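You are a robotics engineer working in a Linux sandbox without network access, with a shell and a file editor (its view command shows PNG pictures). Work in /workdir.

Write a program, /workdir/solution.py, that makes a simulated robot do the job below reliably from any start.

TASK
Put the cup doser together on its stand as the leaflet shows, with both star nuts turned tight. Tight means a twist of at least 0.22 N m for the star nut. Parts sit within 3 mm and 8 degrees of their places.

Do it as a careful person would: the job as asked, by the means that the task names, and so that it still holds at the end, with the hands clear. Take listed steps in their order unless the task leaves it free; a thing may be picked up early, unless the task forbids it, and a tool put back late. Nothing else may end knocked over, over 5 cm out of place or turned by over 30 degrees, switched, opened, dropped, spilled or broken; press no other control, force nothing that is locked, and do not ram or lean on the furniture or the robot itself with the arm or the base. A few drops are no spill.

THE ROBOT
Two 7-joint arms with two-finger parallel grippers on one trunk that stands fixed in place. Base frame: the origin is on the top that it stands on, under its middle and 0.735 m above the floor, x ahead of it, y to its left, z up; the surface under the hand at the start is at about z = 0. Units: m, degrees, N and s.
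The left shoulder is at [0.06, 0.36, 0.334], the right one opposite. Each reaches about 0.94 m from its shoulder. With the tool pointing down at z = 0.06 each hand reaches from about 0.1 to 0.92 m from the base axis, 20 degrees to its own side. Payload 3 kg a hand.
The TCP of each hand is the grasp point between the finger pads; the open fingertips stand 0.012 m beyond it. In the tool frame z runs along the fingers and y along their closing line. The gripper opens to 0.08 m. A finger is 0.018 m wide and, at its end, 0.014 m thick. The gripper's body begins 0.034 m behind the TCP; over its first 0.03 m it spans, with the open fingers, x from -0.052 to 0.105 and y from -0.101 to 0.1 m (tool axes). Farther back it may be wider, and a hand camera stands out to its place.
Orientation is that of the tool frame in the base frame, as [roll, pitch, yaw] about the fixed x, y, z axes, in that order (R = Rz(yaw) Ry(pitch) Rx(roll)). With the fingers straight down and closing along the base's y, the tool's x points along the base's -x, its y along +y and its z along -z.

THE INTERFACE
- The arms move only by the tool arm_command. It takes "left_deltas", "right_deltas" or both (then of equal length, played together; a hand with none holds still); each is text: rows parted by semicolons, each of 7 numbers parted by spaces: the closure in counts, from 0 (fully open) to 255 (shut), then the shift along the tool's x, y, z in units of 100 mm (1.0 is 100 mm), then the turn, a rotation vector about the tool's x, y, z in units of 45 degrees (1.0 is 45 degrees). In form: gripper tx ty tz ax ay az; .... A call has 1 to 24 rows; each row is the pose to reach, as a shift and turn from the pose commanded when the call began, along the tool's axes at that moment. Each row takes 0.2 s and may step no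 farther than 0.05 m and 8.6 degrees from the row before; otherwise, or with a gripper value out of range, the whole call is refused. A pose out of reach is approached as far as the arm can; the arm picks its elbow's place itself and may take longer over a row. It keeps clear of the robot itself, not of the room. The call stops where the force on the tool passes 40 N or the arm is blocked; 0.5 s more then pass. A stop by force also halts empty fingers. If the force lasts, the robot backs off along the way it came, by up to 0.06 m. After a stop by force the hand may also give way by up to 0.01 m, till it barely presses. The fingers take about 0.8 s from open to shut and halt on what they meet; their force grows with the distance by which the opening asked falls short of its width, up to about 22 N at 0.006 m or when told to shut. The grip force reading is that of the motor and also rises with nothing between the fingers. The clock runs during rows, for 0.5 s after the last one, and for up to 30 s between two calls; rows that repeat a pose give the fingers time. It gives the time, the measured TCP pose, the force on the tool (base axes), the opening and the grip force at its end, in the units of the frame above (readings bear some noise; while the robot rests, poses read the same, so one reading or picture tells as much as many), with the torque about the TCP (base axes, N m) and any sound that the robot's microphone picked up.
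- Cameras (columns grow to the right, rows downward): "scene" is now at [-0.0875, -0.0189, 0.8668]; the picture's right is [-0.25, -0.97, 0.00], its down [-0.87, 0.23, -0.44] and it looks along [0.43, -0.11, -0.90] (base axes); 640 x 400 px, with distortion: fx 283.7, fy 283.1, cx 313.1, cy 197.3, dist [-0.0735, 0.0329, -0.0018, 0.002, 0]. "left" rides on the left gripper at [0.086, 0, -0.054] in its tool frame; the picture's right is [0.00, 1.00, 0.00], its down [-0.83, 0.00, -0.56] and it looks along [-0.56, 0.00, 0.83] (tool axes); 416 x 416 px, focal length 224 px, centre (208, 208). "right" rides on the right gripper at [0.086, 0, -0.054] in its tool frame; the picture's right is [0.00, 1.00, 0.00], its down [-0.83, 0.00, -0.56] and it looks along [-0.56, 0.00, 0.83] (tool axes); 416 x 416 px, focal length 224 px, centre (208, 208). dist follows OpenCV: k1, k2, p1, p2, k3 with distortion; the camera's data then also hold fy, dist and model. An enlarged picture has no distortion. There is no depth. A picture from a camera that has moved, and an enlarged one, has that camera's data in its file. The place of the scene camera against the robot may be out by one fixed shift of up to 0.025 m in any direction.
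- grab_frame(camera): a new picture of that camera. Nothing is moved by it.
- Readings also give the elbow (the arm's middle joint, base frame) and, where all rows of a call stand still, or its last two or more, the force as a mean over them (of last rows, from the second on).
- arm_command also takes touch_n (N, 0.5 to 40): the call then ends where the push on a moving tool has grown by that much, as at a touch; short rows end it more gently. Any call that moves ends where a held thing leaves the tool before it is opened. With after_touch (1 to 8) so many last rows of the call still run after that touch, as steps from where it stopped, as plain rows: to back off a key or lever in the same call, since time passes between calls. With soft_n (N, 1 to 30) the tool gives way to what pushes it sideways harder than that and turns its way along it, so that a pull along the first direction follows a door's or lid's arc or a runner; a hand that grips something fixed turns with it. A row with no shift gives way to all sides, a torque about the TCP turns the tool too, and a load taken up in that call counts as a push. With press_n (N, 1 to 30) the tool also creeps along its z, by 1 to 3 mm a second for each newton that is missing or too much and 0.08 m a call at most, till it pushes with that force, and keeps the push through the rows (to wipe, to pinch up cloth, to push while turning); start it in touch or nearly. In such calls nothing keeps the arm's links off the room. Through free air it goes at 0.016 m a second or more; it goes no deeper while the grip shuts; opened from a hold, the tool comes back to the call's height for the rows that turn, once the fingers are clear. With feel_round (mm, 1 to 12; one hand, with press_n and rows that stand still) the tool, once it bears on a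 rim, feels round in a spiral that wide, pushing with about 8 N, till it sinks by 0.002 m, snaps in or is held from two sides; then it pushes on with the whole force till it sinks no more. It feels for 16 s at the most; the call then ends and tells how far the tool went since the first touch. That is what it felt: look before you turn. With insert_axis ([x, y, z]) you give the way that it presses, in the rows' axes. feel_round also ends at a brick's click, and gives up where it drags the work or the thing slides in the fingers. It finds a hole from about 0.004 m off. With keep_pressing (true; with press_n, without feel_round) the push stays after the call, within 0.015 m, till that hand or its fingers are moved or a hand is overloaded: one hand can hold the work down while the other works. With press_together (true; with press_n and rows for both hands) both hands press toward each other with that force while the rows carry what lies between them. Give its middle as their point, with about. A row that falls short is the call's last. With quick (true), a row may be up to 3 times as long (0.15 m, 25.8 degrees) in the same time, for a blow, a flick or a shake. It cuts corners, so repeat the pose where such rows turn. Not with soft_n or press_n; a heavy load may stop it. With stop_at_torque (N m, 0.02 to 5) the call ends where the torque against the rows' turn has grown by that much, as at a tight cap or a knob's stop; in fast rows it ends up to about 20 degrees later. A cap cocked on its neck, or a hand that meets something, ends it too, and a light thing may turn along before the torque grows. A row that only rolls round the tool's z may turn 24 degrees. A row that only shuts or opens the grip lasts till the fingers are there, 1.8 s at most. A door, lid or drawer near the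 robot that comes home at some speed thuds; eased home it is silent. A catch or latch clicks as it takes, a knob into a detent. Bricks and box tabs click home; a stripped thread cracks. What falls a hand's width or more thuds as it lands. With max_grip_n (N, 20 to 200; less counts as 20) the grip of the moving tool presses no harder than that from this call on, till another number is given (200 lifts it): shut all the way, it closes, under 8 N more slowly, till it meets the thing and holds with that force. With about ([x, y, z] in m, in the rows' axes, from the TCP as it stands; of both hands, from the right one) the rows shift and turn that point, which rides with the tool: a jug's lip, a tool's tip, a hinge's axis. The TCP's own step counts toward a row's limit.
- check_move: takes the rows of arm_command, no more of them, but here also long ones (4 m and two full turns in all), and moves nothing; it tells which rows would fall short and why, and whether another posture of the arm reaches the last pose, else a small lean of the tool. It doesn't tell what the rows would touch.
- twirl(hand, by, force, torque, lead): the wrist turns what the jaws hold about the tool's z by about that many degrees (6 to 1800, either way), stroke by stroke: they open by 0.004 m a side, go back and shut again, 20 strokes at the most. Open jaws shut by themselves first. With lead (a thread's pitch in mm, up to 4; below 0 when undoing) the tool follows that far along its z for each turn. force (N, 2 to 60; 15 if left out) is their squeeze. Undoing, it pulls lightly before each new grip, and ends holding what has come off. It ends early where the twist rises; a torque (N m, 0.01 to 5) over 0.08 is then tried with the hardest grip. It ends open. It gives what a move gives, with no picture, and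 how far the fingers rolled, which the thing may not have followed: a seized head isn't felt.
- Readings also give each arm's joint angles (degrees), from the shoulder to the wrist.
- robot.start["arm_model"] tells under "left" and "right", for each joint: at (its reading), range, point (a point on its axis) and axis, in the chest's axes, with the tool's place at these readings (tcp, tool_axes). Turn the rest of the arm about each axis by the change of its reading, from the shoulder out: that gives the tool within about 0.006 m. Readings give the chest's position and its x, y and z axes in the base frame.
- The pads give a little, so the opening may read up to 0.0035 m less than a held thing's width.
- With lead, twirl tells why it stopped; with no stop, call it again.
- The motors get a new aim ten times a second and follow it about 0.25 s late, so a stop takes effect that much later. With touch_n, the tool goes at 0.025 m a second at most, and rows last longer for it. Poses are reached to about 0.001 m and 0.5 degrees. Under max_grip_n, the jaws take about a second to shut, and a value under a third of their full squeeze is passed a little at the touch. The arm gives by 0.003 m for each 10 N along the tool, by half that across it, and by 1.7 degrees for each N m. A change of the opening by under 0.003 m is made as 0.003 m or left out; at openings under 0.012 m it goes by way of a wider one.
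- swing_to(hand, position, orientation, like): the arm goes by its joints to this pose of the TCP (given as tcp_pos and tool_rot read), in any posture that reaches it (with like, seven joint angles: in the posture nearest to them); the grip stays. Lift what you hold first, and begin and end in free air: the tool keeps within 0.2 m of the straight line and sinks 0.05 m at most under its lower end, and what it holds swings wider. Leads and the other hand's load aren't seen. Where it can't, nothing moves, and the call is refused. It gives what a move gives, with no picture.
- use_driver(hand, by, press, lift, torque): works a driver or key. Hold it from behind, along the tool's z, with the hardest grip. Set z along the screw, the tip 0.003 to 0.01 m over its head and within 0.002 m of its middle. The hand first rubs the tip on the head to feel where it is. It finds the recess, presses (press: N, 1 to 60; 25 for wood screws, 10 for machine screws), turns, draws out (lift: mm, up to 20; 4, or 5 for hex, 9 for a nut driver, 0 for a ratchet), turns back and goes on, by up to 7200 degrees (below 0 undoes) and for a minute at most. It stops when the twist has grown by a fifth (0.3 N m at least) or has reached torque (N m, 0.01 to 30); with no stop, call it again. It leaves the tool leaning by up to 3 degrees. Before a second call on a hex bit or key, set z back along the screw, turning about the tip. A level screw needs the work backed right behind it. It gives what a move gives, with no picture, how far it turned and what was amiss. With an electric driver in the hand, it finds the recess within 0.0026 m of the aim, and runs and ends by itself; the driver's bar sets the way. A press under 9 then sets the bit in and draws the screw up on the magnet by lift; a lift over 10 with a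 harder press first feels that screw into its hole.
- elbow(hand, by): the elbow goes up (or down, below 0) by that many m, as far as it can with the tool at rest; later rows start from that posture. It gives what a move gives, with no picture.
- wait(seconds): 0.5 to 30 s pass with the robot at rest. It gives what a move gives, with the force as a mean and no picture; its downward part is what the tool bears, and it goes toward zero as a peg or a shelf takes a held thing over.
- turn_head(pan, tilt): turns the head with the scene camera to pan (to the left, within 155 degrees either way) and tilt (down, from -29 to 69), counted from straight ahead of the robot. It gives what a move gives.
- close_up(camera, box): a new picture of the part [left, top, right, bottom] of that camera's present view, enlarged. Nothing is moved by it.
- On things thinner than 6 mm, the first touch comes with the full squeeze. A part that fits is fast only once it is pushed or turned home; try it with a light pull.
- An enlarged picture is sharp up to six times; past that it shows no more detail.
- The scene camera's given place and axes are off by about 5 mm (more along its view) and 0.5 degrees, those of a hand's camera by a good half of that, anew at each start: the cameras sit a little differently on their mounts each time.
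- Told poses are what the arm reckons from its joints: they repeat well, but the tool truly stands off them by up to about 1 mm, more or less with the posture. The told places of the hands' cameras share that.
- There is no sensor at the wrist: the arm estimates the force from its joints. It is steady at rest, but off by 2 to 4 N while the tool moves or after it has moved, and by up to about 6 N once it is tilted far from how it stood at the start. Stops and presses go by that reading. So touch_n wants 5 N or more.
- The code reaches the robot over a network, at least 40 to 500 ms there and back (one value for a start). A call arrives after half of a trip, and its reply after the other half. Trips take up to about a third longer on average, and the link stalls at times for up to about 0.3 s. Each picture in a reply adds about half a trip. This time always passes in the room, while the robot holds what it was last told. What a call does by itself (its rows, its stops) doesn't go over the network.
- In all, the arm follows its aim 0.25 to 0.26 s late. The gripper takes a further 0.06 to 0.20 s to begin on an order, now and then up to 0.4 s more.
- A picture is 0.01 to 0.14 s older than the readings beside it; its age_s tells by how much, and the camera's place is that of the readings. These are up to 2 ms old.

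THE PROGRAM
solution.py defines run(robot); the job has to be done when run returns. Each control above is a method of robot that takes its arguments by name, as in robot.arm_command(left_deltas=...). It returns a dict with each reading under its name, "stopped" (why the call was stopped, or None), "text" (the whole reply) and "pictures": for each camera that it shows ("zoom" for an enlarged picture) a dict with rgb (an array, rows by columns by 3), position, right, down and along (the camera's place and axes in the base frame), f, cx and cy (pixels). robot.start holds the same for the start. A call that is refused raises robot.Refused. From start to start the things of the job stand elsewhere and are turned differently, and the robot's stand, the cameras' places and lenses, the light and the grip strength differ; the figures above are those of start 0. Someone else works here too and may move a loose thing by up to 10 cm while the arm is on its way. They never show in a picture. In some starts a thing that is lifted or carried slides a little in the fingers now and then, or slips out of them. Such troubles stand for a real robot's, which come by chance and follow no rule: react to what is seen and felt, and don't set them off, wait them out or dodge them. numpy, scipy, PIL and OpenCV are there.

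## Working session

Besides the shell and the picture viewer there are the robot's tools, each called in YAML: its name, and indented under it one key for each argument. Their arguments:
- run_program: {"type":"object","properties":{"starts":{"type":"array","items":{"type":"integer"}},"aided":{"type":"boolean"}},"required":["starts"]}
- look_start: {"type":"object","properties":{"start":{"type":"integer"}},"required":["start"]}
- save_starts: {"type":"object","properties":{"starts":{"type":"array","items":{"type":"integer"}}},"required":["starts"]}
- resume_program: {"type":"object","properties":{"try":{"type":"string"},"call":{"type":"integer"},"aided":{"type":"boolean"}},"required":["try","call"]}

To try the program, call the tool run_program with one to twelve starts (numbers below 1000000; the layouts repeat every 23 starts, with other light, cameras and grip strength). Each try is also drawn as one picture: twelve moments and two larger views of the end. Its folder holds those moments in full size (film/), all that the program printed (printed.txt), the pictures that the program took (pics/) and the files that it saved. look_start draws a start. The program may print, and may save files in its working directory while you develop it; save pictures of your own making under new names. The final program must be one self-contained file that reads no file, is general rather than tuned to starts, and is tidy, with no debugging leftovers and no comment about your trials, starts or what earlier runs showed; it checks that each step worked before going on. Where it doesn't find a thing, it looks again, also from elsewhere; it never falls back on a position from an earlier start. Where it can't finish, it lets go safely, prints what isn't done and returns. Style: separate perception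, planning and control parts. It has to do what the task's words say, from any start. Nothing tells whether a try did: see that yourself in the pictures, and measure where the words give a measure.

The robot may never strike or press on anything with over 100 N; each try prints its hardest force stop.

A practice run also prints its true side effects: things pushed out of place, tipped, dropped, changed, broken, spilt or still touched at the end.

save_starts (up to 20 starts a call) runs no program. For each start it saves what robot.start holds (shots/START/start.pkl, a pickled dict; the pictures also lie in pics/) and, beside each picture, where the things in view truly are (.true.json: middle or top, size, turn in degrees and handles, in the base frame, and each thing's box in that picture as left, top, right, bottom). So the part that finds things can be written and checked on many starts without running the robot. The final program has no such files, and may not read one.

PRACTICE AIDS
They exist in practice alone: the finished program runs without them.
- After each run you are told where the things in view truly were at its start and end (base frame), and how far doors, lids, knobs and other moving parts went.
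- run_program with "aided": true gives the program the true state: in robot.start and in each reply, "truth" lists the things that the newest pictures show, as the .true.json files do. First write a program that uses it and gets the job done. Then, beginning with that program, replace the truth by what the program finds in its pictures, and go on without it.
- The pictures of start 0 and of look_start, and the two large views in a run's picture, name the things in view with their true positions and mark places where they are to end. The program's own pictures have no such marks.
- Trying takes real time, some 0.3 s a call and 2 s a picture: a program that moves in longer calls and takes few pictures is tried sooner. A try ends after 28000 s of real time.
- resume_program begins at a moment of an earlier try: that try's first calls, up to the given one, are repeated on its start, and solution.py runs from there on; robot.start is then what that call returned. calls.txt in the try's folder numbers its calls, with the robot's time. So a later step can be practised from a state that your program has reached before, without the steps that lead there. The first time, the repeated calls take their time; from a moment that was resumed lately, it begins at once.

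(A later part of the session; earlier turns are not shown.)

```bash
cd /workdir && ls && wc -l src/*.py && cat src/p5_task.py
```

```text
a.txt
b.txt
build.sh
chk.py
devlib.py
dump.py
e1.py
e2.py
e3.py
e4.py
e5.py
ed.py
exp1.py
exp2.py
exp3.py
exp4.py
exp5_tail.py
exp6_tail.py
fd2.py
fd3.py
fd4.py
fd5.py
fitdims.py
fn.sh
kin.py
meas.py
mont.py
par.pkl
pics
rep.py
resume.pkl
resume.py
runs
shots
solution.py
solution_025.py
solution_036.py
src
src_021
src_022
src_023
src_024
src_025
src_027
src_030
src_035
src_037
start0
t1.py
t10.py
t11.py
t12.py
t13.py
t14.py
t15.py
t16.py
t17.py
t18.py
t2.py
t3.py
t4.py
t5.py
t6.py
t7.py
t8.py
t9.py
t_all.py
t_body.py
t_body2.py
t_body3.py
t_body4.py
t_body5.py
t_cal.py
t_chk.py
t_cup.py
t_det.py
t_empty.py
t_feas.py
t_feas2.py
t_feas3.py
t_flip.py
t_front.py
t_h.py
t_hs.py
t_ins.py
t_ins2.py
t_lie.py
t_log.py
t_ly.py
t_map.py
t_nut.py
t_off.py
t_parts.py
t_plan.py
t_rel.py
t_sides.py
t_slips.py
t_stand.py
t_std.py
t_stud.py
t_top.py
t_track.py
t_track2.py
t_x.py
t_y.py
t_z.py
v
v.png
   149 src/dev_tail.py
   465 src/p1_geometry.py
   568 src/p2_perception.py
   529 src/p3_planning.py
   305 src/p4_control.py
   605 src/p5_task.py
  2621 total


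# --------------------------------------------------------------------------------------
# The job
# --------------------------------------------------------------------------------------

@dataclass
class Placing:
    """A load that is lined up over its seat."""
    arm: Arm
    seat: Seat
    above: np.ndarray   # the tool's pose above the stand
    seated: float       # the tool's height with the part home
    short: float        # by how much the hand has to stay above that
    firm: bool = False  # whether the part was felt to be home: pressed down to its level, or screwed tight
    slipped: bool = False


class Job:
    ATTEMPTS = 14
    THREAD_PITCH = 1.25
    TORQUE = 0.4
    TOLERANCE = 2.8 * MM
    SPRING = 22 * MM    # how far the arm may give under a firm push
    STRAY = 0.13        # how far from its place a part that someone has moved may be found
    # Where the hands look for missing parts: first where the robot hides the table from its head, then all over.
    LOOKOUTS = [(0.25, -0.7), (0.25, 0.7), (0.1, 0.0), (0.05, -0.2), (0.05, 0.2), (0.55, -0.7), (0.55, 0.7),
                *itertools.product((0.3, 0.6), (0.25, 0.0, -0.3))]
    # Shifts toward the camera's side for each try at a seat; that is the direction which a picture tells least well.
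    NUDGES = np.array([-0.3, -1.1, 0.5]) * MM

    def __init__(self, robot):
        self.link = Link(robot)
        self.arms = {side: Arm(self.link, side) for side in ('left', 'right')}
        self.head = Head(self.link)
        self.workplace = Workplace()
        self.planner = Planner(self.workplace, self.arms)
        self.placing = None
        self.drops = []         # where parts have got lost since the last stocktaking
        self.wary = False       # whether parts that turn up are to be checked from nearby
        self.cleared = set()    # loose parts that need not or cannot be moved out of the way
        self.doubts = []

    # Getting about

    def travel(self, arm, way):
        """Brings an arm to the beginning of an approach. One that it cannot make is not chosen again."""
        self.park(*(other for other in self.arms.values() if other is not arm))
        self.planner.dead_ends.append((arm, way.poses[0]))
        if not self.swing(arm, way.posture):
            self.park(arm)
            if not self.swing(arm, way.posture):
                raise OutOfReach(f'there is no clear way for the {arm.side} arm')
        if not arm.can_follow(way.poses):
            arm.straighten(way.posture)
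            if not arm.can_follow(way.poses):
                raise OutOfReach(f'the {arm.side} hand cannot go in that way')
        self.planner.dead_ends.pop()

    def swing(self, arm, posture):
        """Swings an arm to a posture. Tells whether there was a clear way."""
        stops = route(arm.chain, self.workplace.space(), arm.joints, posture, arm.riders)
        return stops is not None and arm.swing(stops)

    def park(self, *arms):
        for arm in arms:
            if not arm.parked:
                if not (self.swing(arm, PARKED) or self.back_out(arm) and self.swing(arm, PARKED)):
                    arm.retreat()
                arm.straighten(PARKED)

    def back_out(self, arm):
        """Frees an arm that is hemmed in by the robot itself. Tells whether there was a way."""
        way = next(filter(arm.can_follow, self.planner.ways_out(arm)), None)
        return way is not None and arm.follow(way, touch_n=20)

    def withdraw(self):
        """Lifts the hands out from between the things on the table."""
        for arm in self.arms.values():
            tool, space = arm.pose, self.workplace.space()
            rise = next((rise for rise in np.arange(0, 0.14, 0.01) if tool[2, 3] + rise > 0.11
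                         and space.tool_gap(shift(z=rise) @ tool, arm.riders, 0.03) > 0.015), 0.02)
            if rise > 0:
                arm.move(shift(z=rise) @ tool, touch_n=20)

    # Looking

    def survey(self):
        """Finds the stand and the leaflets, and measures the head's camera and one hand's against the stand."""
        workplace, head = self.workplace, self.head
        self.park(*self.arms.values())
        head.turn_to_next_view()
        overview = head.overview()
        found = find_stand(overview)
        if found is None:
            raise Setback('the stand was not found')
        seen = fit(head.close_up(overview.project(found.body.middle)), found.body,
                   Play((0.02, 0.02, 0.02), (0.3, 0.3, 5)), reach=6 * MM).body
        workplace.stand = rough = levelled(seen)
        overview = overview.seen_from(rough.pose @ inverse(seen.pose) @ overview.pose)
        leaflets = workplace.leaflets = find_leaflets(overview)
        workplace.sides = find_sides(overview, rough)
        workplace.far_edge = find_far_edge(overview, rough, workplace.sides)
        self.calibrate(self.arms['right' if rough.pose[1, 3] > -0.1 else 'left'])
        head.error = workplace.stand.pose @ inverse(seen.pose)
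        workplace.leaflets = [body.moved(workplace.stand.pose @ inverse(rough.pose) @ body.pose) for body in leaflets]
        workplace.sides += (workplace.stand.pose - rough.pose)[1, 3]
        workplace.far_edge += (workplace.stand.pose - rough.pose)[0, 3]

    def calibrate(self, arm):
        """Measures how a hand's camera sits by rolling the hand over the stand."""
        workplace, way = self.workplace, self.planner.calibration(arm)
        if way is None:
            raise Setback(f'the {arm.side} arm cannot reach the stand')
        self.travel(arm, way)
        views, stand = [], workplace.stand
        for index, pose in enumerate(way.poses[::3]):
            arm.go(*way.poses[max(0, 3 * index - 2):3 * index], pose)
            picture, others = arm.look(), workplace.bodies(workplace.stand) + [arm.fingers]
            rough = locate(picture, stand, Play((0.02, 0.02, 0.005), (0.5, 0.5, 5)), others, 0.05,
                           [stand.pose @ turn(z=yaw) for yaw in range(-2, 3)])
            views.append(fit(picture, rough.body, Play((0.005, 0.005, 0.005), (1, 1, 1)), others))
            if views[-1].support < 0.4:
                raise Setback('the stand was not where it had been seen')
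            stand = levelled(views[-1].body)
        arm.mount, workplace.stand = calibrate(views, stand)

    def ready(self, side):
        arm = self.arms[side]
        if arm.mount is None:
            self.calibrate(arm)
        return arm

    def look_at(self, place, distance):
        """Brings a hand's camera to where it sees the table around a place. Gives that arm, or None."""
        view = self.planner.view(place, distance)
        if view is None:
            return None
        arm = self.ready(view.side)
        self.travel(arm, view)
        return arm

    def zoom_in(self, arm, part, reach):
        """Finds a loose part, within `reach` of its place, in an enlarged picture."""
        around = np.vstack([part.surface + (*reach * unit(angle), 0) for angle in range(0, 360, 90)])
        return self.workplace.sight(arm.look(around), part, [arm.fingers], reach)

    def examine(self, part):
        """Looks at a loose part from nearby, and forgets it unless it is seen there."""
        arm = self.look_at(part.middle, 0.22) or self.look_at(part.middle, 0.32)
        seen = arm and self.zoom_in(arm, part, 0.015)
        if seen:
            part.pose = seen.pose
        else:
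            self.workplace.loose.remove(part)

    def add_parts(self, parts):
        for part in parts:
            self.workplace.add(part, self.workplace.upset)
            if self.wary:
                self.examine(part)

    def take_stock(self):
        """Finds the loose parts, with the head and, while any is missing, with the hands' cameras."""
        workplace = self.workplace
        self.park(*self.arms.values())
        tiles = self.head.tiles()
        workplace.loose = [part for part in workplace.loose if still_there(part, tiles, workplace.bodies(part))]
        self.add_parts(workplace.discover(tiles))
        views = []
        for x, y in self.drops + self.LOOKOUTS:
            place = np.array([x, np.clip(y, *workplace.sides + (0.13, -0.13)), 0])
            if arm := workplace.missing() and self.look_at(place, 0.32):
                picture, hiding = arm.look(), [arm.fingers]
                views.append((picture, hiding))
                self.add_parts(workplace.discover([picture], hiding))
        for view in views if workplace.upset else ():
            self.add_parts(workplace.discover_askew(*view))
        workplace.upset |= bool(workplace.missing())
        workplace.stale, self.wary, self.drops = False, True, []

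    def review(self, arm, part):
        """Looks at a loose part and its neighbours from above, and checks that it is still there."""
        workplace, picture, hiding = self.workplace, arm.look(), [arm.fingers]
        gone = []
        for body in sorted(workplace.loose, key=lambda body: body is not part):
            if body is part or (apart(body.pose, part.pose)[0] < 0.2
                                and picture.edges(body, workplace.bodies(body) + hiding)[2] > 0.8):
                seen = None if body in workplace.unsure else workplace.sight(picture, body, hiding, 0.015)
                seen = seen or self.zoom_in(arm, body, 0.015)
                if seen:
                    body.pose = seen.pose
                else:
                    gone.append(body)
        if gone:
            workplace.loose = [body for body in workplace.loose if body not in gone]
            count = len(workplace.loose) + len(gone)
            for found in workplace.discover_upright([picture], hiding):
                if any(np.linalg.norm(found.middle - body.middle) < self.STRAY for body in gone):
                    workplace.add(found, workplace.upset)
            if len(workplace.loose) < count:
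                workplace.stale = True
                self.drops.append(gone[0].middle[:2])
        if part in gone:
            raise Setback(f'the {part.kind.name} is no longer where it was')

    def measure_load(self, arm, picture):
        """Finds how the part sits between the fingers now."""
        tool, part = arm.pose, arm.carried
        others = [arm.fingers] + self.workplace.fixtures()[1:]
        axes, pads = tool[:3, :3], apply(tool, (0, 0, 0.007))
        firm = fit(picture, part, Play((1 * MM, 1 * MM, 0.25 * MM), (0.15, 0.25, 1.5), axes, pads), others)
        loose = Play((0.008, 1 * MM, 0.008), (1, 10, 8), axes, pads)
        slid = locate(picture, part, loose, others, 0.008)
        if max(firm.support, slid.support) < 0.55:
            slid = locate(picture, part, loose, others, 0.008,
                          [tool @ shift(z=0.007) @ turn(y=angle) @ shift(z=z * MM - 0.007) @ arm.load.pose
                           for angle in range(-48, 49, 6) for z in range(-12, 13, 4)])
        match = slid if slid.support > firm.support + 0.06 else firm
        arm.load = part.moved(inverse(tool) @ match.body.pose)
        return match.support > 0.35

    def sight_seat(self, arm, picture, seat, play):
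        """Where a seat is, as this hand's camera sees it."""
        workplace = self.workplace
        base = workplace.base(seat)
        others = workplace.bodies(base) + [arm.fingers] + ([arm.carried] if arm.load else [])
        match = fit(picture, base, Play((play, play, 0.4 * MM), (0.05, 0.05, 1.5 if seat.on else 0.2)), others)
        if match.support < 0.3:
            return workplace.place(seat)
        workplace.take_sighting(seat, match.body)
        return match.body.pose @ seat.pose

    # Taking and putting down

    def take(self, part, plan):
        """Takes a loose part with the pick that `plan` gives for it. Gives the arm that holds it."""
        looking = None
        for looks in range(5):
            pick = plan(part)
            if pick is None:
                raise Setback(f'the {part.kind.name} cannot be gripped where it lies')
            arm = self.ready(pick.way.side)
            arm.open(pick.grip.opening)
            there = arm is looking and close(arm.pose, pick.grip.poses[0], 0.02, 12)
            if not there:
                self.travel(arm, pick.way)
            if (there or looks == 2) and self.grip(arm, pick):
                return arm
            self.review(arm, part)
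            looking = arm
        raise Setback(f'the {part.kind.name} could not be taken')

    def grip(self, arm, pick):
        """Goes down on a part, grips it and lifts it. Where that fails, the hand comes back up empty."""
        part, (above, near, around) = pick.part, pick.grip.poses
        seen = arm.move(above, near, touch_n=10) and self.zoom_in(arm, part, 5 * MM)
        blocked = not seen
        if seen:
            correction, expected, part.pose = seen.pose @ inverse(part.pose), part.pose, seen.pose
            if close(expected, seen.pose, 4 * MM, 8):
                near, around = correction @ near, correction @ around
                blocked = not arm.move(near, around, step=0.005, touch_n=8)
                if not blocked and arm.seize(part, pick.grip.width):
                    self.workplace.loose.remove(part)
                    arm.go(shift(z=3 * MM) @ around, shift(z=3 * MM) @ near, above)
                    return True
        if blocked:
            self.planner.dead_ends.append((arm, above))
        arm.open(pick.grip.opening)
        arm.go(near, above)
        return False

    def put_down(self, arm, seat):
        way = self.planner.set_down(arm, seat)
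        if way is None:
            raise Setback(f'there is no free spot for the {arm.load.kind.name}')
        self.travel(arm, way)
        if arm.move(way.poses[1], touch_n=10):
            arm.move(shift(z=-3 * MM) @ way.poses[2], step=0.0015, touch_n=5)
        part = arm.carried
        arm.open(arm.width + 0.014)
        self.workplace.add(at_rest(part), unsure=lean(part.pose) > 6)
< truncated lines 401-422 >
...= self.workplace.loose
        self.examine(part)
        if part in loose and not self.planner.any_pick(part):
            distances = {other: np.linalg.norm(other.middle - part.middle) - other.shape.radius for other in loose}
            for other in sorted(loose, key=distances.get):
                if other is not part and distances[other] < 0.1 and self.planner.any_pick(other):
                    return self.relocate(other, last_seat(other.kind))
        return None

    def fetch(self, seat):
        """Gets a part for a seat into a hand that can bring it there."""
        workplace, planner = self.workplace, self.planner
        workplace.stale |= not any(part.kind is seat.kind for part in workplace.loose)
        self.clear_ahead()
        for moved in range(6):
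            parts = [part for part in workplace.loose if part.kind is seat.kind]
            if not parts:
                raise Failure(f'no {seat.kind.name} was found')
            pick, makeshift = cheapest(planner.direct_pick(part, seat) for part in parts), None
            if pick is None or (pick.way.cost > AWKWARD and not moved):
                makeshift = cheapest(planner.any_pick(part) for part in parts)
            if pick and not (makeshift and makeshift.cost + 12 < pick.way.cost):
                return self.take(pick.part, lambda part: planner.direct_pick(part, seat))
            if makeshift is None:
                self.make_room(parts[0])
                raise Setback(f'the {seat.kind.name} cannot be gripped where it lies')
            self.relocate(makeshift.part, seat)
        raise Setback(f'the {seat.kind.name} could not be stood where it can be fitted from')

    # Fitting

    def aim(self, arm, seat, play):
        """Looks at the load and its seat in one picture; gives the tool's pose that would seat it."""
        mouth = apply(self.workplace.place(seat), at_height(0.04 * unit(np.arange(0, 360, 45)), seat.depth))
        picture = arm.look(np.vstack([arm.carried.surface, mouth]) if seat.on else None)
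        if not self.measure_load(arm, picture):
            return None
        place = self.sight_seat(arm, picture, seat, play)
        twist = heading(inverse(place) @ arm.carried.pose)
        if seat.kind.symmetry and seat.kind is not NUT:
            twist = np.round(twist * seat.kind.symmetry / 360) * 360 / seat.kind.symmetry
        return place @ turn(z=twist) @ inverse(arm.load.pose)

    def line_up(self, arm, seat, nudge):
        """Brings the load just over its seat."""
        for _ in range(3):
            held = arm.load.pose
            way = held_squarely(arm.load) and self.planner.fitting(arm, seat, held, self.workplace.space())
            if not way:
                break
            place = self.workplace.place(seat)[2, 3]
            short = (way.poses[2] @ held)[2, 3] - place
            placing = self.placing = Placing(arm, seat, way.poses[0], way.poses[2][2, 3] - short, short)
            self.travel(arm, way)
            seated = self.aim(arm, seat, 1.5 * MM)
            if seated is None:
                break
            if close(held, arm.load.pose, 2.5 * MM, 2.5):
                placing.above = at_level(seated, arm.height)
                arm.go(placing.above, shift(z=seat.depth + 3 * MM) @ seated, touch_n=10)
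                seated = self.aim(arm, seat, 0.6 * MM)
                if seated is not None and close(held, arm.load.pose, 3.5 * MM, 3.5):
                    arm.settle(shift(z=seat.depth + 2 * MM) @ seated @ shift(nudge))
                    placing.seated = seated[2, 3]
                    return placing
                arm.go(placing.above)
        name, self.placing = arm.load.kind.name, None
        self.put_down(arm, seat)
        raise Setback(f'the {name} has to be gripped anew')

    def enter(self, placing, feel):
        """Lowers the load into the mouth of its seat; with `feel`, it feels for the way. Tells whether it went in."""
        arm, seat = placing.arm, placing.seat
        mouth = placing.seated + seat.depth
        entered = mouth - (3.5 if seat.on else 5.5) * MM
        arm.push_down(mouth - 8 * MM, 1 * MM, 6)
        if feel and arm.height > entered:
            arm.feel_way_in()
        return arm.height < entered

    def slide_home(self, placing):
        """Pushes the load down its shaft or hole. Tells whether it went far enough to be let go."""
        arm, seat = placing.arm, placing.seat
        lowest = placing.seated + placing.short
        if seat.on:
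            self.centre_disc(arm, seat)
        goal, step, force = (lowest - self.SPRING, 2 * MM, 22) if seat.kind.push_fit else (lowest, 3 * MM, 14)
        arm.push_down(goal, step, force)
        if seat.kind is CUP:
            return arm.height < lowest + 3 * MM
        if arm.height > lowest + 5 * MM:
            axis = self.workplace.base(seat).pose if seat.on else self.workplace.place(seat)
            arm.push_down(max(goal, arm.height - 0.02), 1 * MM, force + 6, sway_about=axis)
            arm.push_down(goal, step, force + 6)
        placing.firm = arm.height < placing.seated + 1 * MM
        return arm.height < (placing.seated + seat.depth - 8 * MM if seat.kind.push_fit else lowest + 8 * MM)

    def centre_disc(self, arm, seat):
        """Turns a disc, by the part in its hole, to the middle of its play on the shaft."""
        stand = self.workplace.stand.pose
        x, y, _ = apply(inverse(stand), arm.carried.pose[:3, 3])
        error = (np.degrees(np.arctan2(y, x)) + 30) % 60 - 30
        if abs(error) > 0.7:
            arm.move(stand @ turn(z=-error) @ inverse(stand) @ arm.commanded, step=0.001, touch_n=6)

    def press_home(self, placing, height):
        """Presses a part that stands up to `height` too high down by its rim, with the fingertips."""
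        arm, seat = placing.arm, placing.seat
        place = self.workplace.place(seat)
        on_rim = place[2, 3] + seat.kind.shape.height + FINGERTIP
        arm.go(at_level(arm.commanded, on_rim + height + 6 * MM))
        arm.go(shift(*place[:2, 3] - arm.commanded[:2, 3]) @ arm.commanded)
        arm.open(seat.kind.width - (16 if seat.on else 9) * MM)
        lowest = placing.seated + placing.short
        arm.push_down(lowest if lowest > on_rim else on_rim - self.SPRING, 2 * MM, 28 if seat.kind.push_fit else 18)
        placing.firm = arm.height < on_rim + 2 * MM
        arm.rise_to(on_rim + height + 6 * MM)
        arm.open(seat.kind.width + 2 * RELEASE)

    def screw_on(self, placing):
        """Sets a nut on its stud and starts it on the thread. Tells whether it has caught."""
        arm = placing.arm
        arm.push_down(placing.seated + placing.seat.depth - 8 * MM, 1 * MM, 6)
        return arm.start_thread(FIRST_TURN)

    def tighten(self, placing):
        """Runs the nut between the fingers down its stud, until the twist reaches the torque."""
        arm = placing.arm
        for _ in range(6):
            stop = arm.twirl(600, self.THREAD_PITCH, self.TORQUE) or ''
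            placing.firm = 'rose to the torque' in stop
            if stop:
                break
            # The fingertips must stay above the scraper, which they sweep over.
            if arm.height < placing.seated + 1.5 * MM:
                arm.rise_to(placing.seated + 2 * MM)
        arm.open(NUT.width + 0.014)

    def retighten(self, placing, height):
        """Goes down on a nut that is already on its stud, and tightens it."""
        arm, place = placing.arm, self.workplace.place(placing.seat)
        arm.open(NUT.width + 0.014)
        arm.go(shift(*place[:2, 3] - arm.commanded[:2, 3]) @ arm.commanded)
        arm.go(at_level(arm.commanded, placing.seated + max(height, 0)), step=0.005, touch_n=10)
        self.tighten(placing)

    def height_over_seat(self, arm, seat, plainly=False):
        """Looks how far above its place a part stands; None if it is not to be seen there, or not `plainly`."""
        workplace, picture = self.workplace, arm.look()
        place = self.sight_seat(arm, picture, seat, 1 * MM)
        expected = part_at(seat.kind, place)
        others = workplace.bodies(expected) + [arm.fingers]
        starts = [shift(z=z) @ place @ turn(z=twist) for z in np.arange(0, seat.depth + 0.004, 0.004)
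                  for twist in (range(0, 60, 15) if seat.kind is NUT else [0])]
        play = Play((0.4 * MM, 0.4 * MM, 0.01), (0.5, 0.5, 10))
        matches = [match for match in (fit(picture, expected.moved(start), play, others) for start in starts)
                   if match.support > 0.3 and match.body.pose[2, 3] > place[2, 3] - 6 * MM
                   and (not plainly or match.support > 0.42 and match.colour > 0.5 * seat.kind.share)]
        if not matches:
            return None
        match = max(matches, key=lambda match: match.support)
        twist = heading(inverse(place) @ match.body.pose) if seat.kind.symmetry else 0
        workplace.fill(seat, twist)
        return match.body.pose[2, 3] - place[2, 3]

    def hover(self, placing):
        """Brings the hand that placed a part back above it."""
        arm = placing.arm
        if np.hypot(*(arm.pose - placing.above)[:2, 3]) < 0.03:
            return arm.rise_to(placing.above[2, 3])
        way = approach(arm.side, self.workplace.space(), [placing.above])
        if way is None:
            raise Setback(f'the {arm.side} hand cannot get back to the {placing.seat.kind.name}')
        return self.travel(arm, way)

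    def inspect(self, placing):
        """How far above its place a placed part stands. One that is not seen there is looked for on the table."""
        seat, workplace = placing.seat, self.workplace
        workplace.questioned = None
        self.hover(placing)
        height = self.height_over_seat(placing.arm, seat, plainly=placing.slipped)
        if height is None:
            workplace.questioned, workplace.upset = seat, True
            self.take_stock()
            found = seat.kind not in workplace.missing()
            workplace.questioned, placing.slipped = None, False
            if found:
                del workplace.fitted[seat]
                raise Setback(f'the {seat.kind.name} lies beside its seat')
            self.hover(placing)
            height = self.height_over_seat(placing.arm, seat)
        return height

    def confirm(self, placing):
        """Looks whether a part has gone all the way down, and presses or screws it home if it has not."""
        kind = placing.seat.kind
        for repairs in range(4):
            height, fast = self.inspect(placing), placing.firm or kind is not NUT
            if height is None and fast:
                self.doubts.append(f'the {kind.name} was not seen in its place')
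                return
            height = height or 0
            trusted = placing.firm and (repairs or not (kind.push_fit or kind is NUT))
            allowed = max(self.TOLERANCE * (2 if trusted else 1), placing.short - kind.overlap)
            if fast and height < allowed:
                return
            if repairs < 3:
                (self.retighten if kind is NUT else self.press_home)(placing, height)
        raise Failure(f'the {kind.name} does not go home')

    def insert(self, arm, seat):
        """Sets the load in its seat, aiming anew each time that it catches."""
        for tries, nudge in enumerate(self.NUDGES, 1):
            placing = self.line_up(arm, seat, nudge)
            if seat.kind is NUT:
                if self.screw_on(placing):
                    return placing
            elif self.enter(placing, feel=tries == len(self.NUDGES)) and self.slide_home(placing):
                return placing
            arm.rise_to(placing.above[2, 3])
        raise Setback(f'the {seat.kind.name} did not go in')

    def place_part(self, seat):
        """Fetches a part, sets it in its seat and lets go of it."""
        self.placing = None
        arm = next((arm for arm in self.arms.values() if arm.load), None)
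        if arm and arm.load.kind is not seat.kind:
            self.put_down(arm, last_seat(arm.load.kind))
        if not (arm and arm.load):
            arm = self.fetch(seat)
        placing = self.insert(arm, seat)
        self.workplace.fill(seat)
        if seat.kind is NUT:
            self.tighten(placing)
        else:
            height = arm.height - placing.seated
            arm.open(seat.kind.width + 2 * RELEASE)
            if seat.kind.push_fit:
                self.press_home(placing, height + 6 * MM)

    def fit_part(self, seat):
        """Puts a part in its seat and checks it. One that slips out right over its seat may have dropped into it."""
        if seat not in self.workplace.fitted:
            try:
                self.place_part(seat)
            except Slip as slip:
                if self.placing is None or np.hypot(*slip.place - self.placing.above[:2, 3]) > 0.015:
                    raise
                self.placing.slipped = True
                self.drops.append(slip.place)
                self.workplace.fill(seat)
                self.placing.arm.open(seat.kind.width + 2 * RELEASE)
        self.confirm(self.placing)
        self.planner.dead_ends.clear()

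    # The whole

    def persist(self, step, *arguments):
        """Runs a step, and again after a setback, until it works or the attempts are used up."""
        spent, last = 0, None
        while True:
            try:
                if spent:
                    self.withdraw()
                return step(*arguments)
            except Setback as setback:
                if isinstance(setback, Slip):
                    self.workplace.stale = self.workplace.upset = True
                    self.drops.append(setback.place)
                if str(setback) == last and not isinstance(setback, OutOfReach):
                    self.planner.dead_ends.clear()
                spent, last = spent + setback.weight, str(setback)
                if spent >= self.ATTEMPTS:
                    raise
                print(f'Trying again: {setback}.')

    def leave(self):
        for arm in self.arms.values():
            if arm.load:
                self.put_down(arm, last_seat(arm.load.kind))
        self.park(*self.arms.values())

    def run(self):
        try:
            self.persist(self.survey)
            self.persist(self.clear_ahead)
            for seat in SEATS:
                self.persist(self.fit_part, seat)
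            print(f'All is fitted, but {" and ".join(self.doubts)}.' if self.doubts else 'The cup doser is assembled.')
        except Setback as setback:
            left = ', '.join(seat.kind.name for seat in SEATS if seat not in self.workplace.fitted)
            print(f'Not finished: {setback}. Still to be fitted: {left}.')
        try:
            self.withdraw()
            self.persist(self.leave)
        except Setback as setback:
            print(f'The arms could not be parked: {setback}.')


def run(robot):
    Job(robot).run()
```

```bash
cd /workdir && sed -n 270,300p src/p5_task.py && grep -n "def calibrate" -A48 src/p2_perception.py && cat src/dev_tail.py && cat t18.py
```

```text
        arm.open(pick.grip.opening)
        arm.go(near, above)
        return False

    def put_down(self, arm, seat):
        way = self.planner.set_down(arm, seat)
        if way is None:
            raise Setback(f'there is no free spot for the {arm.load.kind.name}')
        self.travel(arm, way)
        if arm.move(way.poses[1], touch_n=10):
            arm.move(shift(z=-3 * MM) @ way.poses[2], step=0.0015, touch_n=5)
        part = arm.carried
        arm.open(arm.width + 0.014)
        self.workplace.add(at_rest(part), unsure=lean(part.pose) > 6)
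        self.cleared.add(self.workplace.loose[-1])
        arm.go(way.poses[0])

    def relocate(self, part, seat):
        """Stands a part that cannot be brought to its seat as it lies on a free spot."""
        arm = self.take(part, self.planner.any_pick)
        self.measure_load(arm, arm.look(arm.carried.surface))
        self.put_down(arm, seat)

    def clear_ahead(self):
        """Brings the stock up to date, and moves those parts away that would get in the way."""
        workplace = self.workplace
        if workplace.stale:
            self.take_stock()
        for part in [part for part in workplace.loose if part not in self.cleared]:
            if part in workplace.loose and self.planner.in_the_way(part) and self.planner.any_pick(part):
                self.relocate(part, last_seat(part.kind))
417:def calibrate(views, stand):
418-    """From matches of the stand seen from several sides: how the camera sits on its mount, and the stand's pose."""
419-    samples = []
420-    for view in views:
421-        points, directions, _ = view.picture.edges(view.body)
422-        samples.append((view.picture, apply(inverse(view.body.pose), points), view.picture.project(points),
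423-                        view.picture.normals(points, directions)))
424-
425-    def unpack(x):
426-        level = levelled(stand).pose
427-        return (make_pose(x[:3] * MM, spin(x[3:6])),
428-                make_pose(level[:3, 3] + x[6:9] * MM, spin(x[9:12]) @ level[:3, :3]))
429-
430-    def residuals(x):
431-        mount, pose = unpack(x)
432-        gaps = [((picture.project(apply(picture.pose @ inverse(picture.pose @ mount) @ pose, points)) - pixels)
433-                 * normals).sum(1) for picture, points, pixels, normals in samples]
434-        return np.concatenate(gaps + [x / (3, 3, 4, 0.4, 0.4, 0.4, 50, 50, 0.05, 0.03, 0.03, 20)])
435-
436-    mount, pose = unpack(least_squares(residuals, np.zeros(12)).x)
437-    return mount, stand.moved(pose)
438-
439-
440-class Workplace:
441-    """What is known of the table: the stand with what is fitted on it, the loose parts and the leaflets."""
442-
443-    def __init__(self):
444-        self.stand = None
445-        self.sides = ()         # where the table ends, to the right and to the left
446-        self.far_edge = 0.0
447-        self.leaflets, self.loose = [], []
448-        self.unsure = set()     # loose parts that may lie otherwise than they seemed to
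449-        self.askew = set()      # loose parts that lean on something or lie on top of it
450-        self.fitted = {}        # seat: its part's pose in the stand's frame
451-        self.questioned = None  # a seat in which its part was not seen
452-        self.upset = False      # whether parts may have fallen over, or onto the stand
453-        self.stale = True       # whether a part has got to an unknown place
454-
455-    def base(self, seat, fitted=None):
456-        """The body that a seat belongs to."""
457-        return next((part_at(seat.on, self.stand.pose @ pose) for other, pose in (fitted or self.fitted).items()
458-                     if other.kind is seat.on), self.stand)
459-
460-    def place(self, seat, fitted=None):
461-        return self.base(seat, fitted).pose @ seat.pose
462-
463-    def fill(self, seat, twist=0):
464-        self.fitted[seat] = inverse(self.stand.pose) @ self.place(seat) @ turn(z=twist)
465-


# ---- development only ----
import pickle, time, traceback, sys, builtins
np.set_printoptions(precision=4, suppress=True, linewidth=200)
LOG = dict(pics=[], fits=[], calls=[], stocks=[])
T0 = time.time(); LIMIT = 5000; _OUT = []; _NOTES = []
def _p(*a): _OUT.append(' '.join(map(str, (f'[{len(LOG["calls"])}]', *a))))
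def print(*a, **k):
    _p('>>', *a)
    if not str(a[0]).startswith('CONFIRM'): _NOTES.append(_OUT[-1])
class TimeUp(Exception): pass
_call = Link.call
def call(self, control, **a):
    if self.readings['t'] > LIMIT + self.robot.start.get('t', 0): raise TimeUp()
    try: r = _call(self, control, **a)
    except Setback as e: _p('REFUSED', e, {k: np.round(v, 3) if isinstance(v, list) else v for k, v in a.items() if 'deltas' not in k}); raise
    keep = {k: v for k, v in r.items() if k != 'pictures'}
    LOG['calls'].append((control, a, keep))
    opts = {k: v for k, v in a.items() if not k.endswith('deltas')}
    extra = {k: v for k, v in keep.items() if not k.startswith(('left_', 'right_', 'chest', 'head', 'text', 'stopped', 'left joints', 'right joints', 'truth', 'stops so far'))}
    extra.pop('stops so far', None)
    if control == 'twirl' or 'press_n' in a or (r.get('stopped') and not ('touch_n' in a and 'as much as was asked' in r['stopped'] and sys._getframe(2).f_code.co_name == 'push_down')) or 'stop_at_torque' in a:
        side = a.get('hand') or ('left' if 'left_deltas' in a else 'right')
        _p('  call', control, side, {k: v for k, v in opts.items() if k not in ('position', 'orientation', 'like', 'insert_axis', 'hand')}, 'stopped:', str(r.get('stopped')).split('; the commanded')[0], r.get(side + '_tcp_pos'), 'F', r.get(side + '_ft_force'), 'T', r.get(side + '_wrist_torque'), 'w', r.get(side + '_width'), extra)
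    elif set(extra) - {'t', 'every row is in reach'} and control != 'close_up': _p('  extra', extra)
    return r
Link.call = call
def _keep(self, cam, p):
    p.index = len(LOG['pics'])
    LOG['pics'].append(dict(cam=cam, call=len(LOG['calls']), jpg=cv2.imencode('.png', p.rgb)[1], pose=p.pose, focal=p.focal, centre=p.centre))
    return p
_look, _tiles, _ov = Arm.look, Head.tiles, Head.overview
Arm.look = lambda self, *a: _keep(self, self.side, _look(self, *a))
Head.tiles = lambda self: [_keep(self, 'scene', p) for p in _tiles(self)]
Head.overview = lambda self: _keep(self, 'scene', _ov(self))
def _name(b):
    return b.kind.name if b.kind else 'stand' if b.shape is STAND else 'leaflet' if b.shape is LEAFLET else 'trunk' if b.shape is TRUNK else ('fingers', 2 * (b.shape.blocks[0].outline.centre[1] - b.shape.blocks[0].outline.halves[1]))
def _wrap(name):
    f = globals()[name]
    def g(picture, body, play, others=(), *a, **k):
        m = f(picture, body, play, others, *a, **k)
        caller = sys._getframe(1).f_code.co_name
        if caller not in ('search', 'find_askew', 'find_stand', '<genexpr>', '<listcomp>') and hasattr(picture, 'index'):
            d = (m.body.pose[:3, 3] - body.pose[:3, 3]) * 1000; rv = rotation_vector(m.body.pose @ inverse(body.pose))
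            LOG['fits'].append(dict(pic=picture.index, caller=caller, how=name, name=_name(body), start=body.pose.copy(), pose=m.body.pose.copy(), support=m.support, play=vars(play), others=[(_name(o), o.pose.copy()) for o in others]))
            _p(f'  {name} p{picture.index} {caller} {_name(body)} sup {m.support:.2f} shown {m.shown:.2f}' + (f' col {m.colour:.2f}' if body.kind else ''), 'd', d.round(2), 'r', rv.round(2))
        return m
    globals()[name] = g
_wrap('fit'); _wrap('locate')
def _trace(cls, name, show):
    f = getattr(cls, name)
    def g(self, *a, **k):
        _p(name, show(self, *a), f't={self.link.readings["t"]} real={time.time() - T0:.0f} cpu={time.process_time():.0f}')
        return f(self, *a, **k)
    setattr(cls, name, g)
def _desc(b): return f'{b.kind.name} {b.middle[:2].round(3).tolist()}' + (f' lean {lean(b.pose):.0f}' if lean(b.pose) > 1 else '')
_trace(Job, 'fit_part', lambda s, seat: f'==== {SEATS.index(seat)} {seat.kind.name}')
_trace(Job, 'grip', lambda s, arm, pick: f'{arm.side} {_desc(pick.part)} cost {pick.cost:.1f} tilt {180 - lean(pick.grip.poses[-1]):.0f} q {arm.joints}')
_trace(Job, 'relocate', lambda s, part, seat: _desc(part))
_trace(Job, 'put_down', lambda s, arm, seat: '')
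_trace(Job, 'retighten', lambda s, p, h: h)
_trace(Job, 'press_home', lambda s, p, h: round(h * 1000, 1))
_trace(Job, 'take_stock', lambda s: '')
_trace(Arm, 'retreat', lambda s: 'RETREAT')
_trace(Job, 'line_up', lambda s, arm, seat, nudge: f'{arm.side} nudge {nudge * 1000:.1f} w {arm.width} held {arm.load.pose[:3, 3] * 1000}')
_hos = Job.height_over_seat
def height_over_seat(self, arm, seat, plainly=False):
    h = _hos(self, arm, seat, plainly); _p('HEIGHT', seat.kind.name, h and round(h * 1000, 1), 'tcp', arm.height); return h
Job.height_over_seat = height_over_seat
_pd = Arm.push_down
def push_down(self, level, step, force, sway_about=None):
    _pd(self, level, step, force, sway_about); _p('  pushed', force, 'sway' if sway_about is not None else '', 'to', round(level * 1000, 1), 'at', round(self.height * 1000, 1), 'F', self.reading('ft_force'))
Arm.push_down = push_down
_st = Arm.start_thread
def start_thread(self, d):
    r = _st(self, d); _p('  caught', r, [(c[2][self.side + '_tcp_pos'][2], c[2][self.side + '_ft_force'][2]) for c in LOG['calls'][-4:]]); return r
Arm.start_thread = start_thread
_trace(Job, 'enter', lambda s, p: f'seated {p.seated * 1000:.1f} short {p.short * 1000:.1f}')
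_trace(Job, 'screw_on', lambda s, p: f'seated {p.seated * 1000:.1f} q {p.arm.joints} held {p.arm.load.pose[:3, 3] * 1000}')
_cand = Workplace.candidates
def candidates(self, pictures, hiding, sought, supports):
    before = [(_name(b), b.pose.copy()) for b in self.bodies()]; missing = [k_.name for k_ in self.missing()]; found = []
    LOG['stocks'].append(dict(pics=[p.index for p in pictures], before=before, missing=missing, found=found)); t = time.process_time()
    for b in _cand(self, pictures, hiding, sought, supports):
        found.append((b.kind.name, b.pose.copy())); yield b
    if sought: _p('  discover', [p.index for p in pictures], len(supports), [_desc(part_at(_KN[n], p)) for n, p in found], 'missing', [k.name for k in self.missing()], 'cpu', round(time.process_time() - t))
Workplace.candidates = candidates
_da = Workplace.discover_askew
def discover_askew(self, picture, hiding):
    t = time.process_time(); missing = [k.name for k in self.missing()]
    for b in _da(self, picture, hiding): _p('>> ASKEW', picture.index, _desc(b), 'z %.3f' % b.middle[2]); yield b
    if missing: _p('  askew search', picture.index, missing, 'cpu', round(time.process_time() - t))
Workplace.discover_askew = discover_askew
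_trace(Job, 'examine', lambda s, part: _desc(part))
_trace(Job, 'make_room', lambda s, part: _desc(part))
_sw = Arm.swing
def swing(self, stops):
    r = None
    try: r = _sw(self, stops); return r
    finally: _p('  swung', r, self.side, len(stops), self.joints, 'dq', (self.joints - stops[-1]).round(), 'elbow off %.3f' % np.linalg.norm(self.chain.forward(self.joints)[1][0] - self.chain.forward(stops[-1])[1][0]), 'err %.4f %.2f' % apart(self.pose, self.chain.forward(stops[-1])[0]))
Arm.swing = swing
_route = route
def route(chain, space, start, end, riders):
    t = time.process_time(); r = _route(chain, space, start, end, riders)
    if r is None: _p('  ROUTE exhausted', round(time.process_time() - t, 1), start.round(), end.round(), [round(float(clearance(chain, space, q, riders)), 4) for q in (start, end)])
    return r
_cal = calibrate
def calibrate(views, stand):
    m, s = _cal(views, stand); _p('calibrated', m[:3, 3] * 1000, rotation_vector(m), s.pose[:3, 3], heading(s.pose)); return m, s
_tg = Job.tighten
def tighten(self, placing):
    _tg(self, placing); arm = placing.arm
    if not (PROBE and placing.firm): return
    arm.closure = 255; arm.rows([arm.commanded]); start = arm.commanded; arm.rows([start] * 4); p0, T0 = arm.pose, arm.reading('wrist_torque')[2]
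    state = lambda: (round(heading(inverse(p0) @ arm.pose), 2), round(arm.reading('wrist_torque')[2] - T0, 2))
    arm.rows([start @ turn(z=0.25 * k) for k in range(1, 24)], stop_at_torque=0.3); why = self.link.readings.get('stopped'); a = state()
    arm.rows([start] * 4); _p('>> PROBE', arm.side, 'w', arm.width, a, 'back', state(), str(why)[:70]); arm.open(NUT.width + 0.014)
Job.tighten = tighten; PROBE = False
_KN = {k.name: k for k in KINDS}
STATES = {}
_fp = Job.fit_part
def fit_part(self, seat):
    w = self.workplace
    STATES[len(LOG['calls'])] = dict(t=self.link.readings['t'], seat=SEATS.index(seat), stand=w.stand.pose.copy(), leaflets=[l.pose.copy() for l in w.leaflets], loose=[(b.kind.name, b.pose.copy()) for b in w.loose],
        fitted={SEATS.index(s): p.copy() for s, p in w.fitted.items()}, sides=w.sides.copy(), drops=list(self.drops), far=w.far_edge, upset=w.upset, mounts={s: a.mount for s, a in self.arms.items()}, error=self.head.error, stale=w.stale,
        loads={s: (a.load.kind.name, a.load.pose.copy(), a.shut_width) for s, a in self.arms.items() if a.load}, joints={s: a.joints for s, a in self.arms.items()})
    if seat not in w.fitted or self.placing: _fp(self, seat)
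Job.fit_part = fit_part
def _restore(self, S):
    w = self.workplace
    w.stand = Body(STAND, S['stand']); w.leaflets = [Body(LEAFLET, p) for p in S['leaflets']]; w.loose = [part_at(_KN[n], p) for n, p in S['loose']]
    w.fitted = {SEATS[i]: p for i, p in S['fitted'].items()}; w.sides = S['sides']; w.far_edge = S.get('far', S['stand'][0, 3] + 0.38); self.wary = True; w.upset = S['upset']; self.drops = S.get('drops', []); self.head.error = S['error']; w.stale = S['stale']
    for s, a in self.arms.items(): a.mount = S['mounts'][s]
    self.cleared.update(w.loose)
    for s, (n, p, width) in S['loads'].items(): a = self.arms[s]; a.load = part_at(_KN[n], p); a.shut_width = width; a.closure = 255
_run = run
def run(robot):
    if robot.start.get('t', 1) > 0:
        if 'left_tcp_pos' not in robot.start: robot.start = robot.wait(seconds=0.5)
        S = min(pickle.load(open('/workdir/resume.pkl', 'rb')), key=lambda S: abs(S['t'] - robot.start['t']))
        Job.survey = lambda self: _restore(self, S); globals()['LIMIT'] = S.get('limit', LIMIT)
    try: _run(robot)
    except TimeUp: print('TIME UP')
    except Exception: print(traceback.format_exc()[-700:])
    finally:
        LOG['states'] = STATES
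        pickle.dump(LOG, open('log.pkl', 'wb')); _p('END real', round(time.time() - T0), 'cpu', round(time.process_time()))
        open('dev.txt', 'w').write('\n'.join(_OUT) + '\n'); builtins.print('\n'.join(n[:700] for n in _NOTES[-4:]), len(_NOTES), _OUT[-1])
exec(open('/workdir/t_off.py').read())
def lp(L,i): d=L['pics'][i]; return Picture(cv2.imdecode(d['jpg'],1),d['pose'],d['focal'],d['centre'])
_ls=least_squares; last={}
def least_squares(f,x):
    r=_ls(f,x); last['r']=r; return r
out=[]
for f in sorted(glob.glob('runs/03[057]*/log.pkl')):
    L=pickle.load(open(f,'rb'))
    fs=[r for r in L['fits'] if r['caller']=='calibrate' and r['how']=='fit']
    for k in range(0,len(fs)-2,3):
        views=[Match(lp(L,r['pic']),Body(STAND,r['pose']),r['support'],1) for r in fs[k:k+3]]
        calibrate(views,levelled(views[-1].body)); g=last['r'].fun[:-12]
        out.append((round(float(np.sqrt((g**2).mean())),2),f[5:8]+f[14:-8],L['pics'][fs[k]['pic']]['call'],[round(float(v.support),2) for v in views]))
out.sort(reverse=True)
for o in out[:10]: print(o)
print(np.median([o[0] for o in out]),len(out)); print(sorted((min(o[3]),o[1],o[2]) for o in out)[:8])
```

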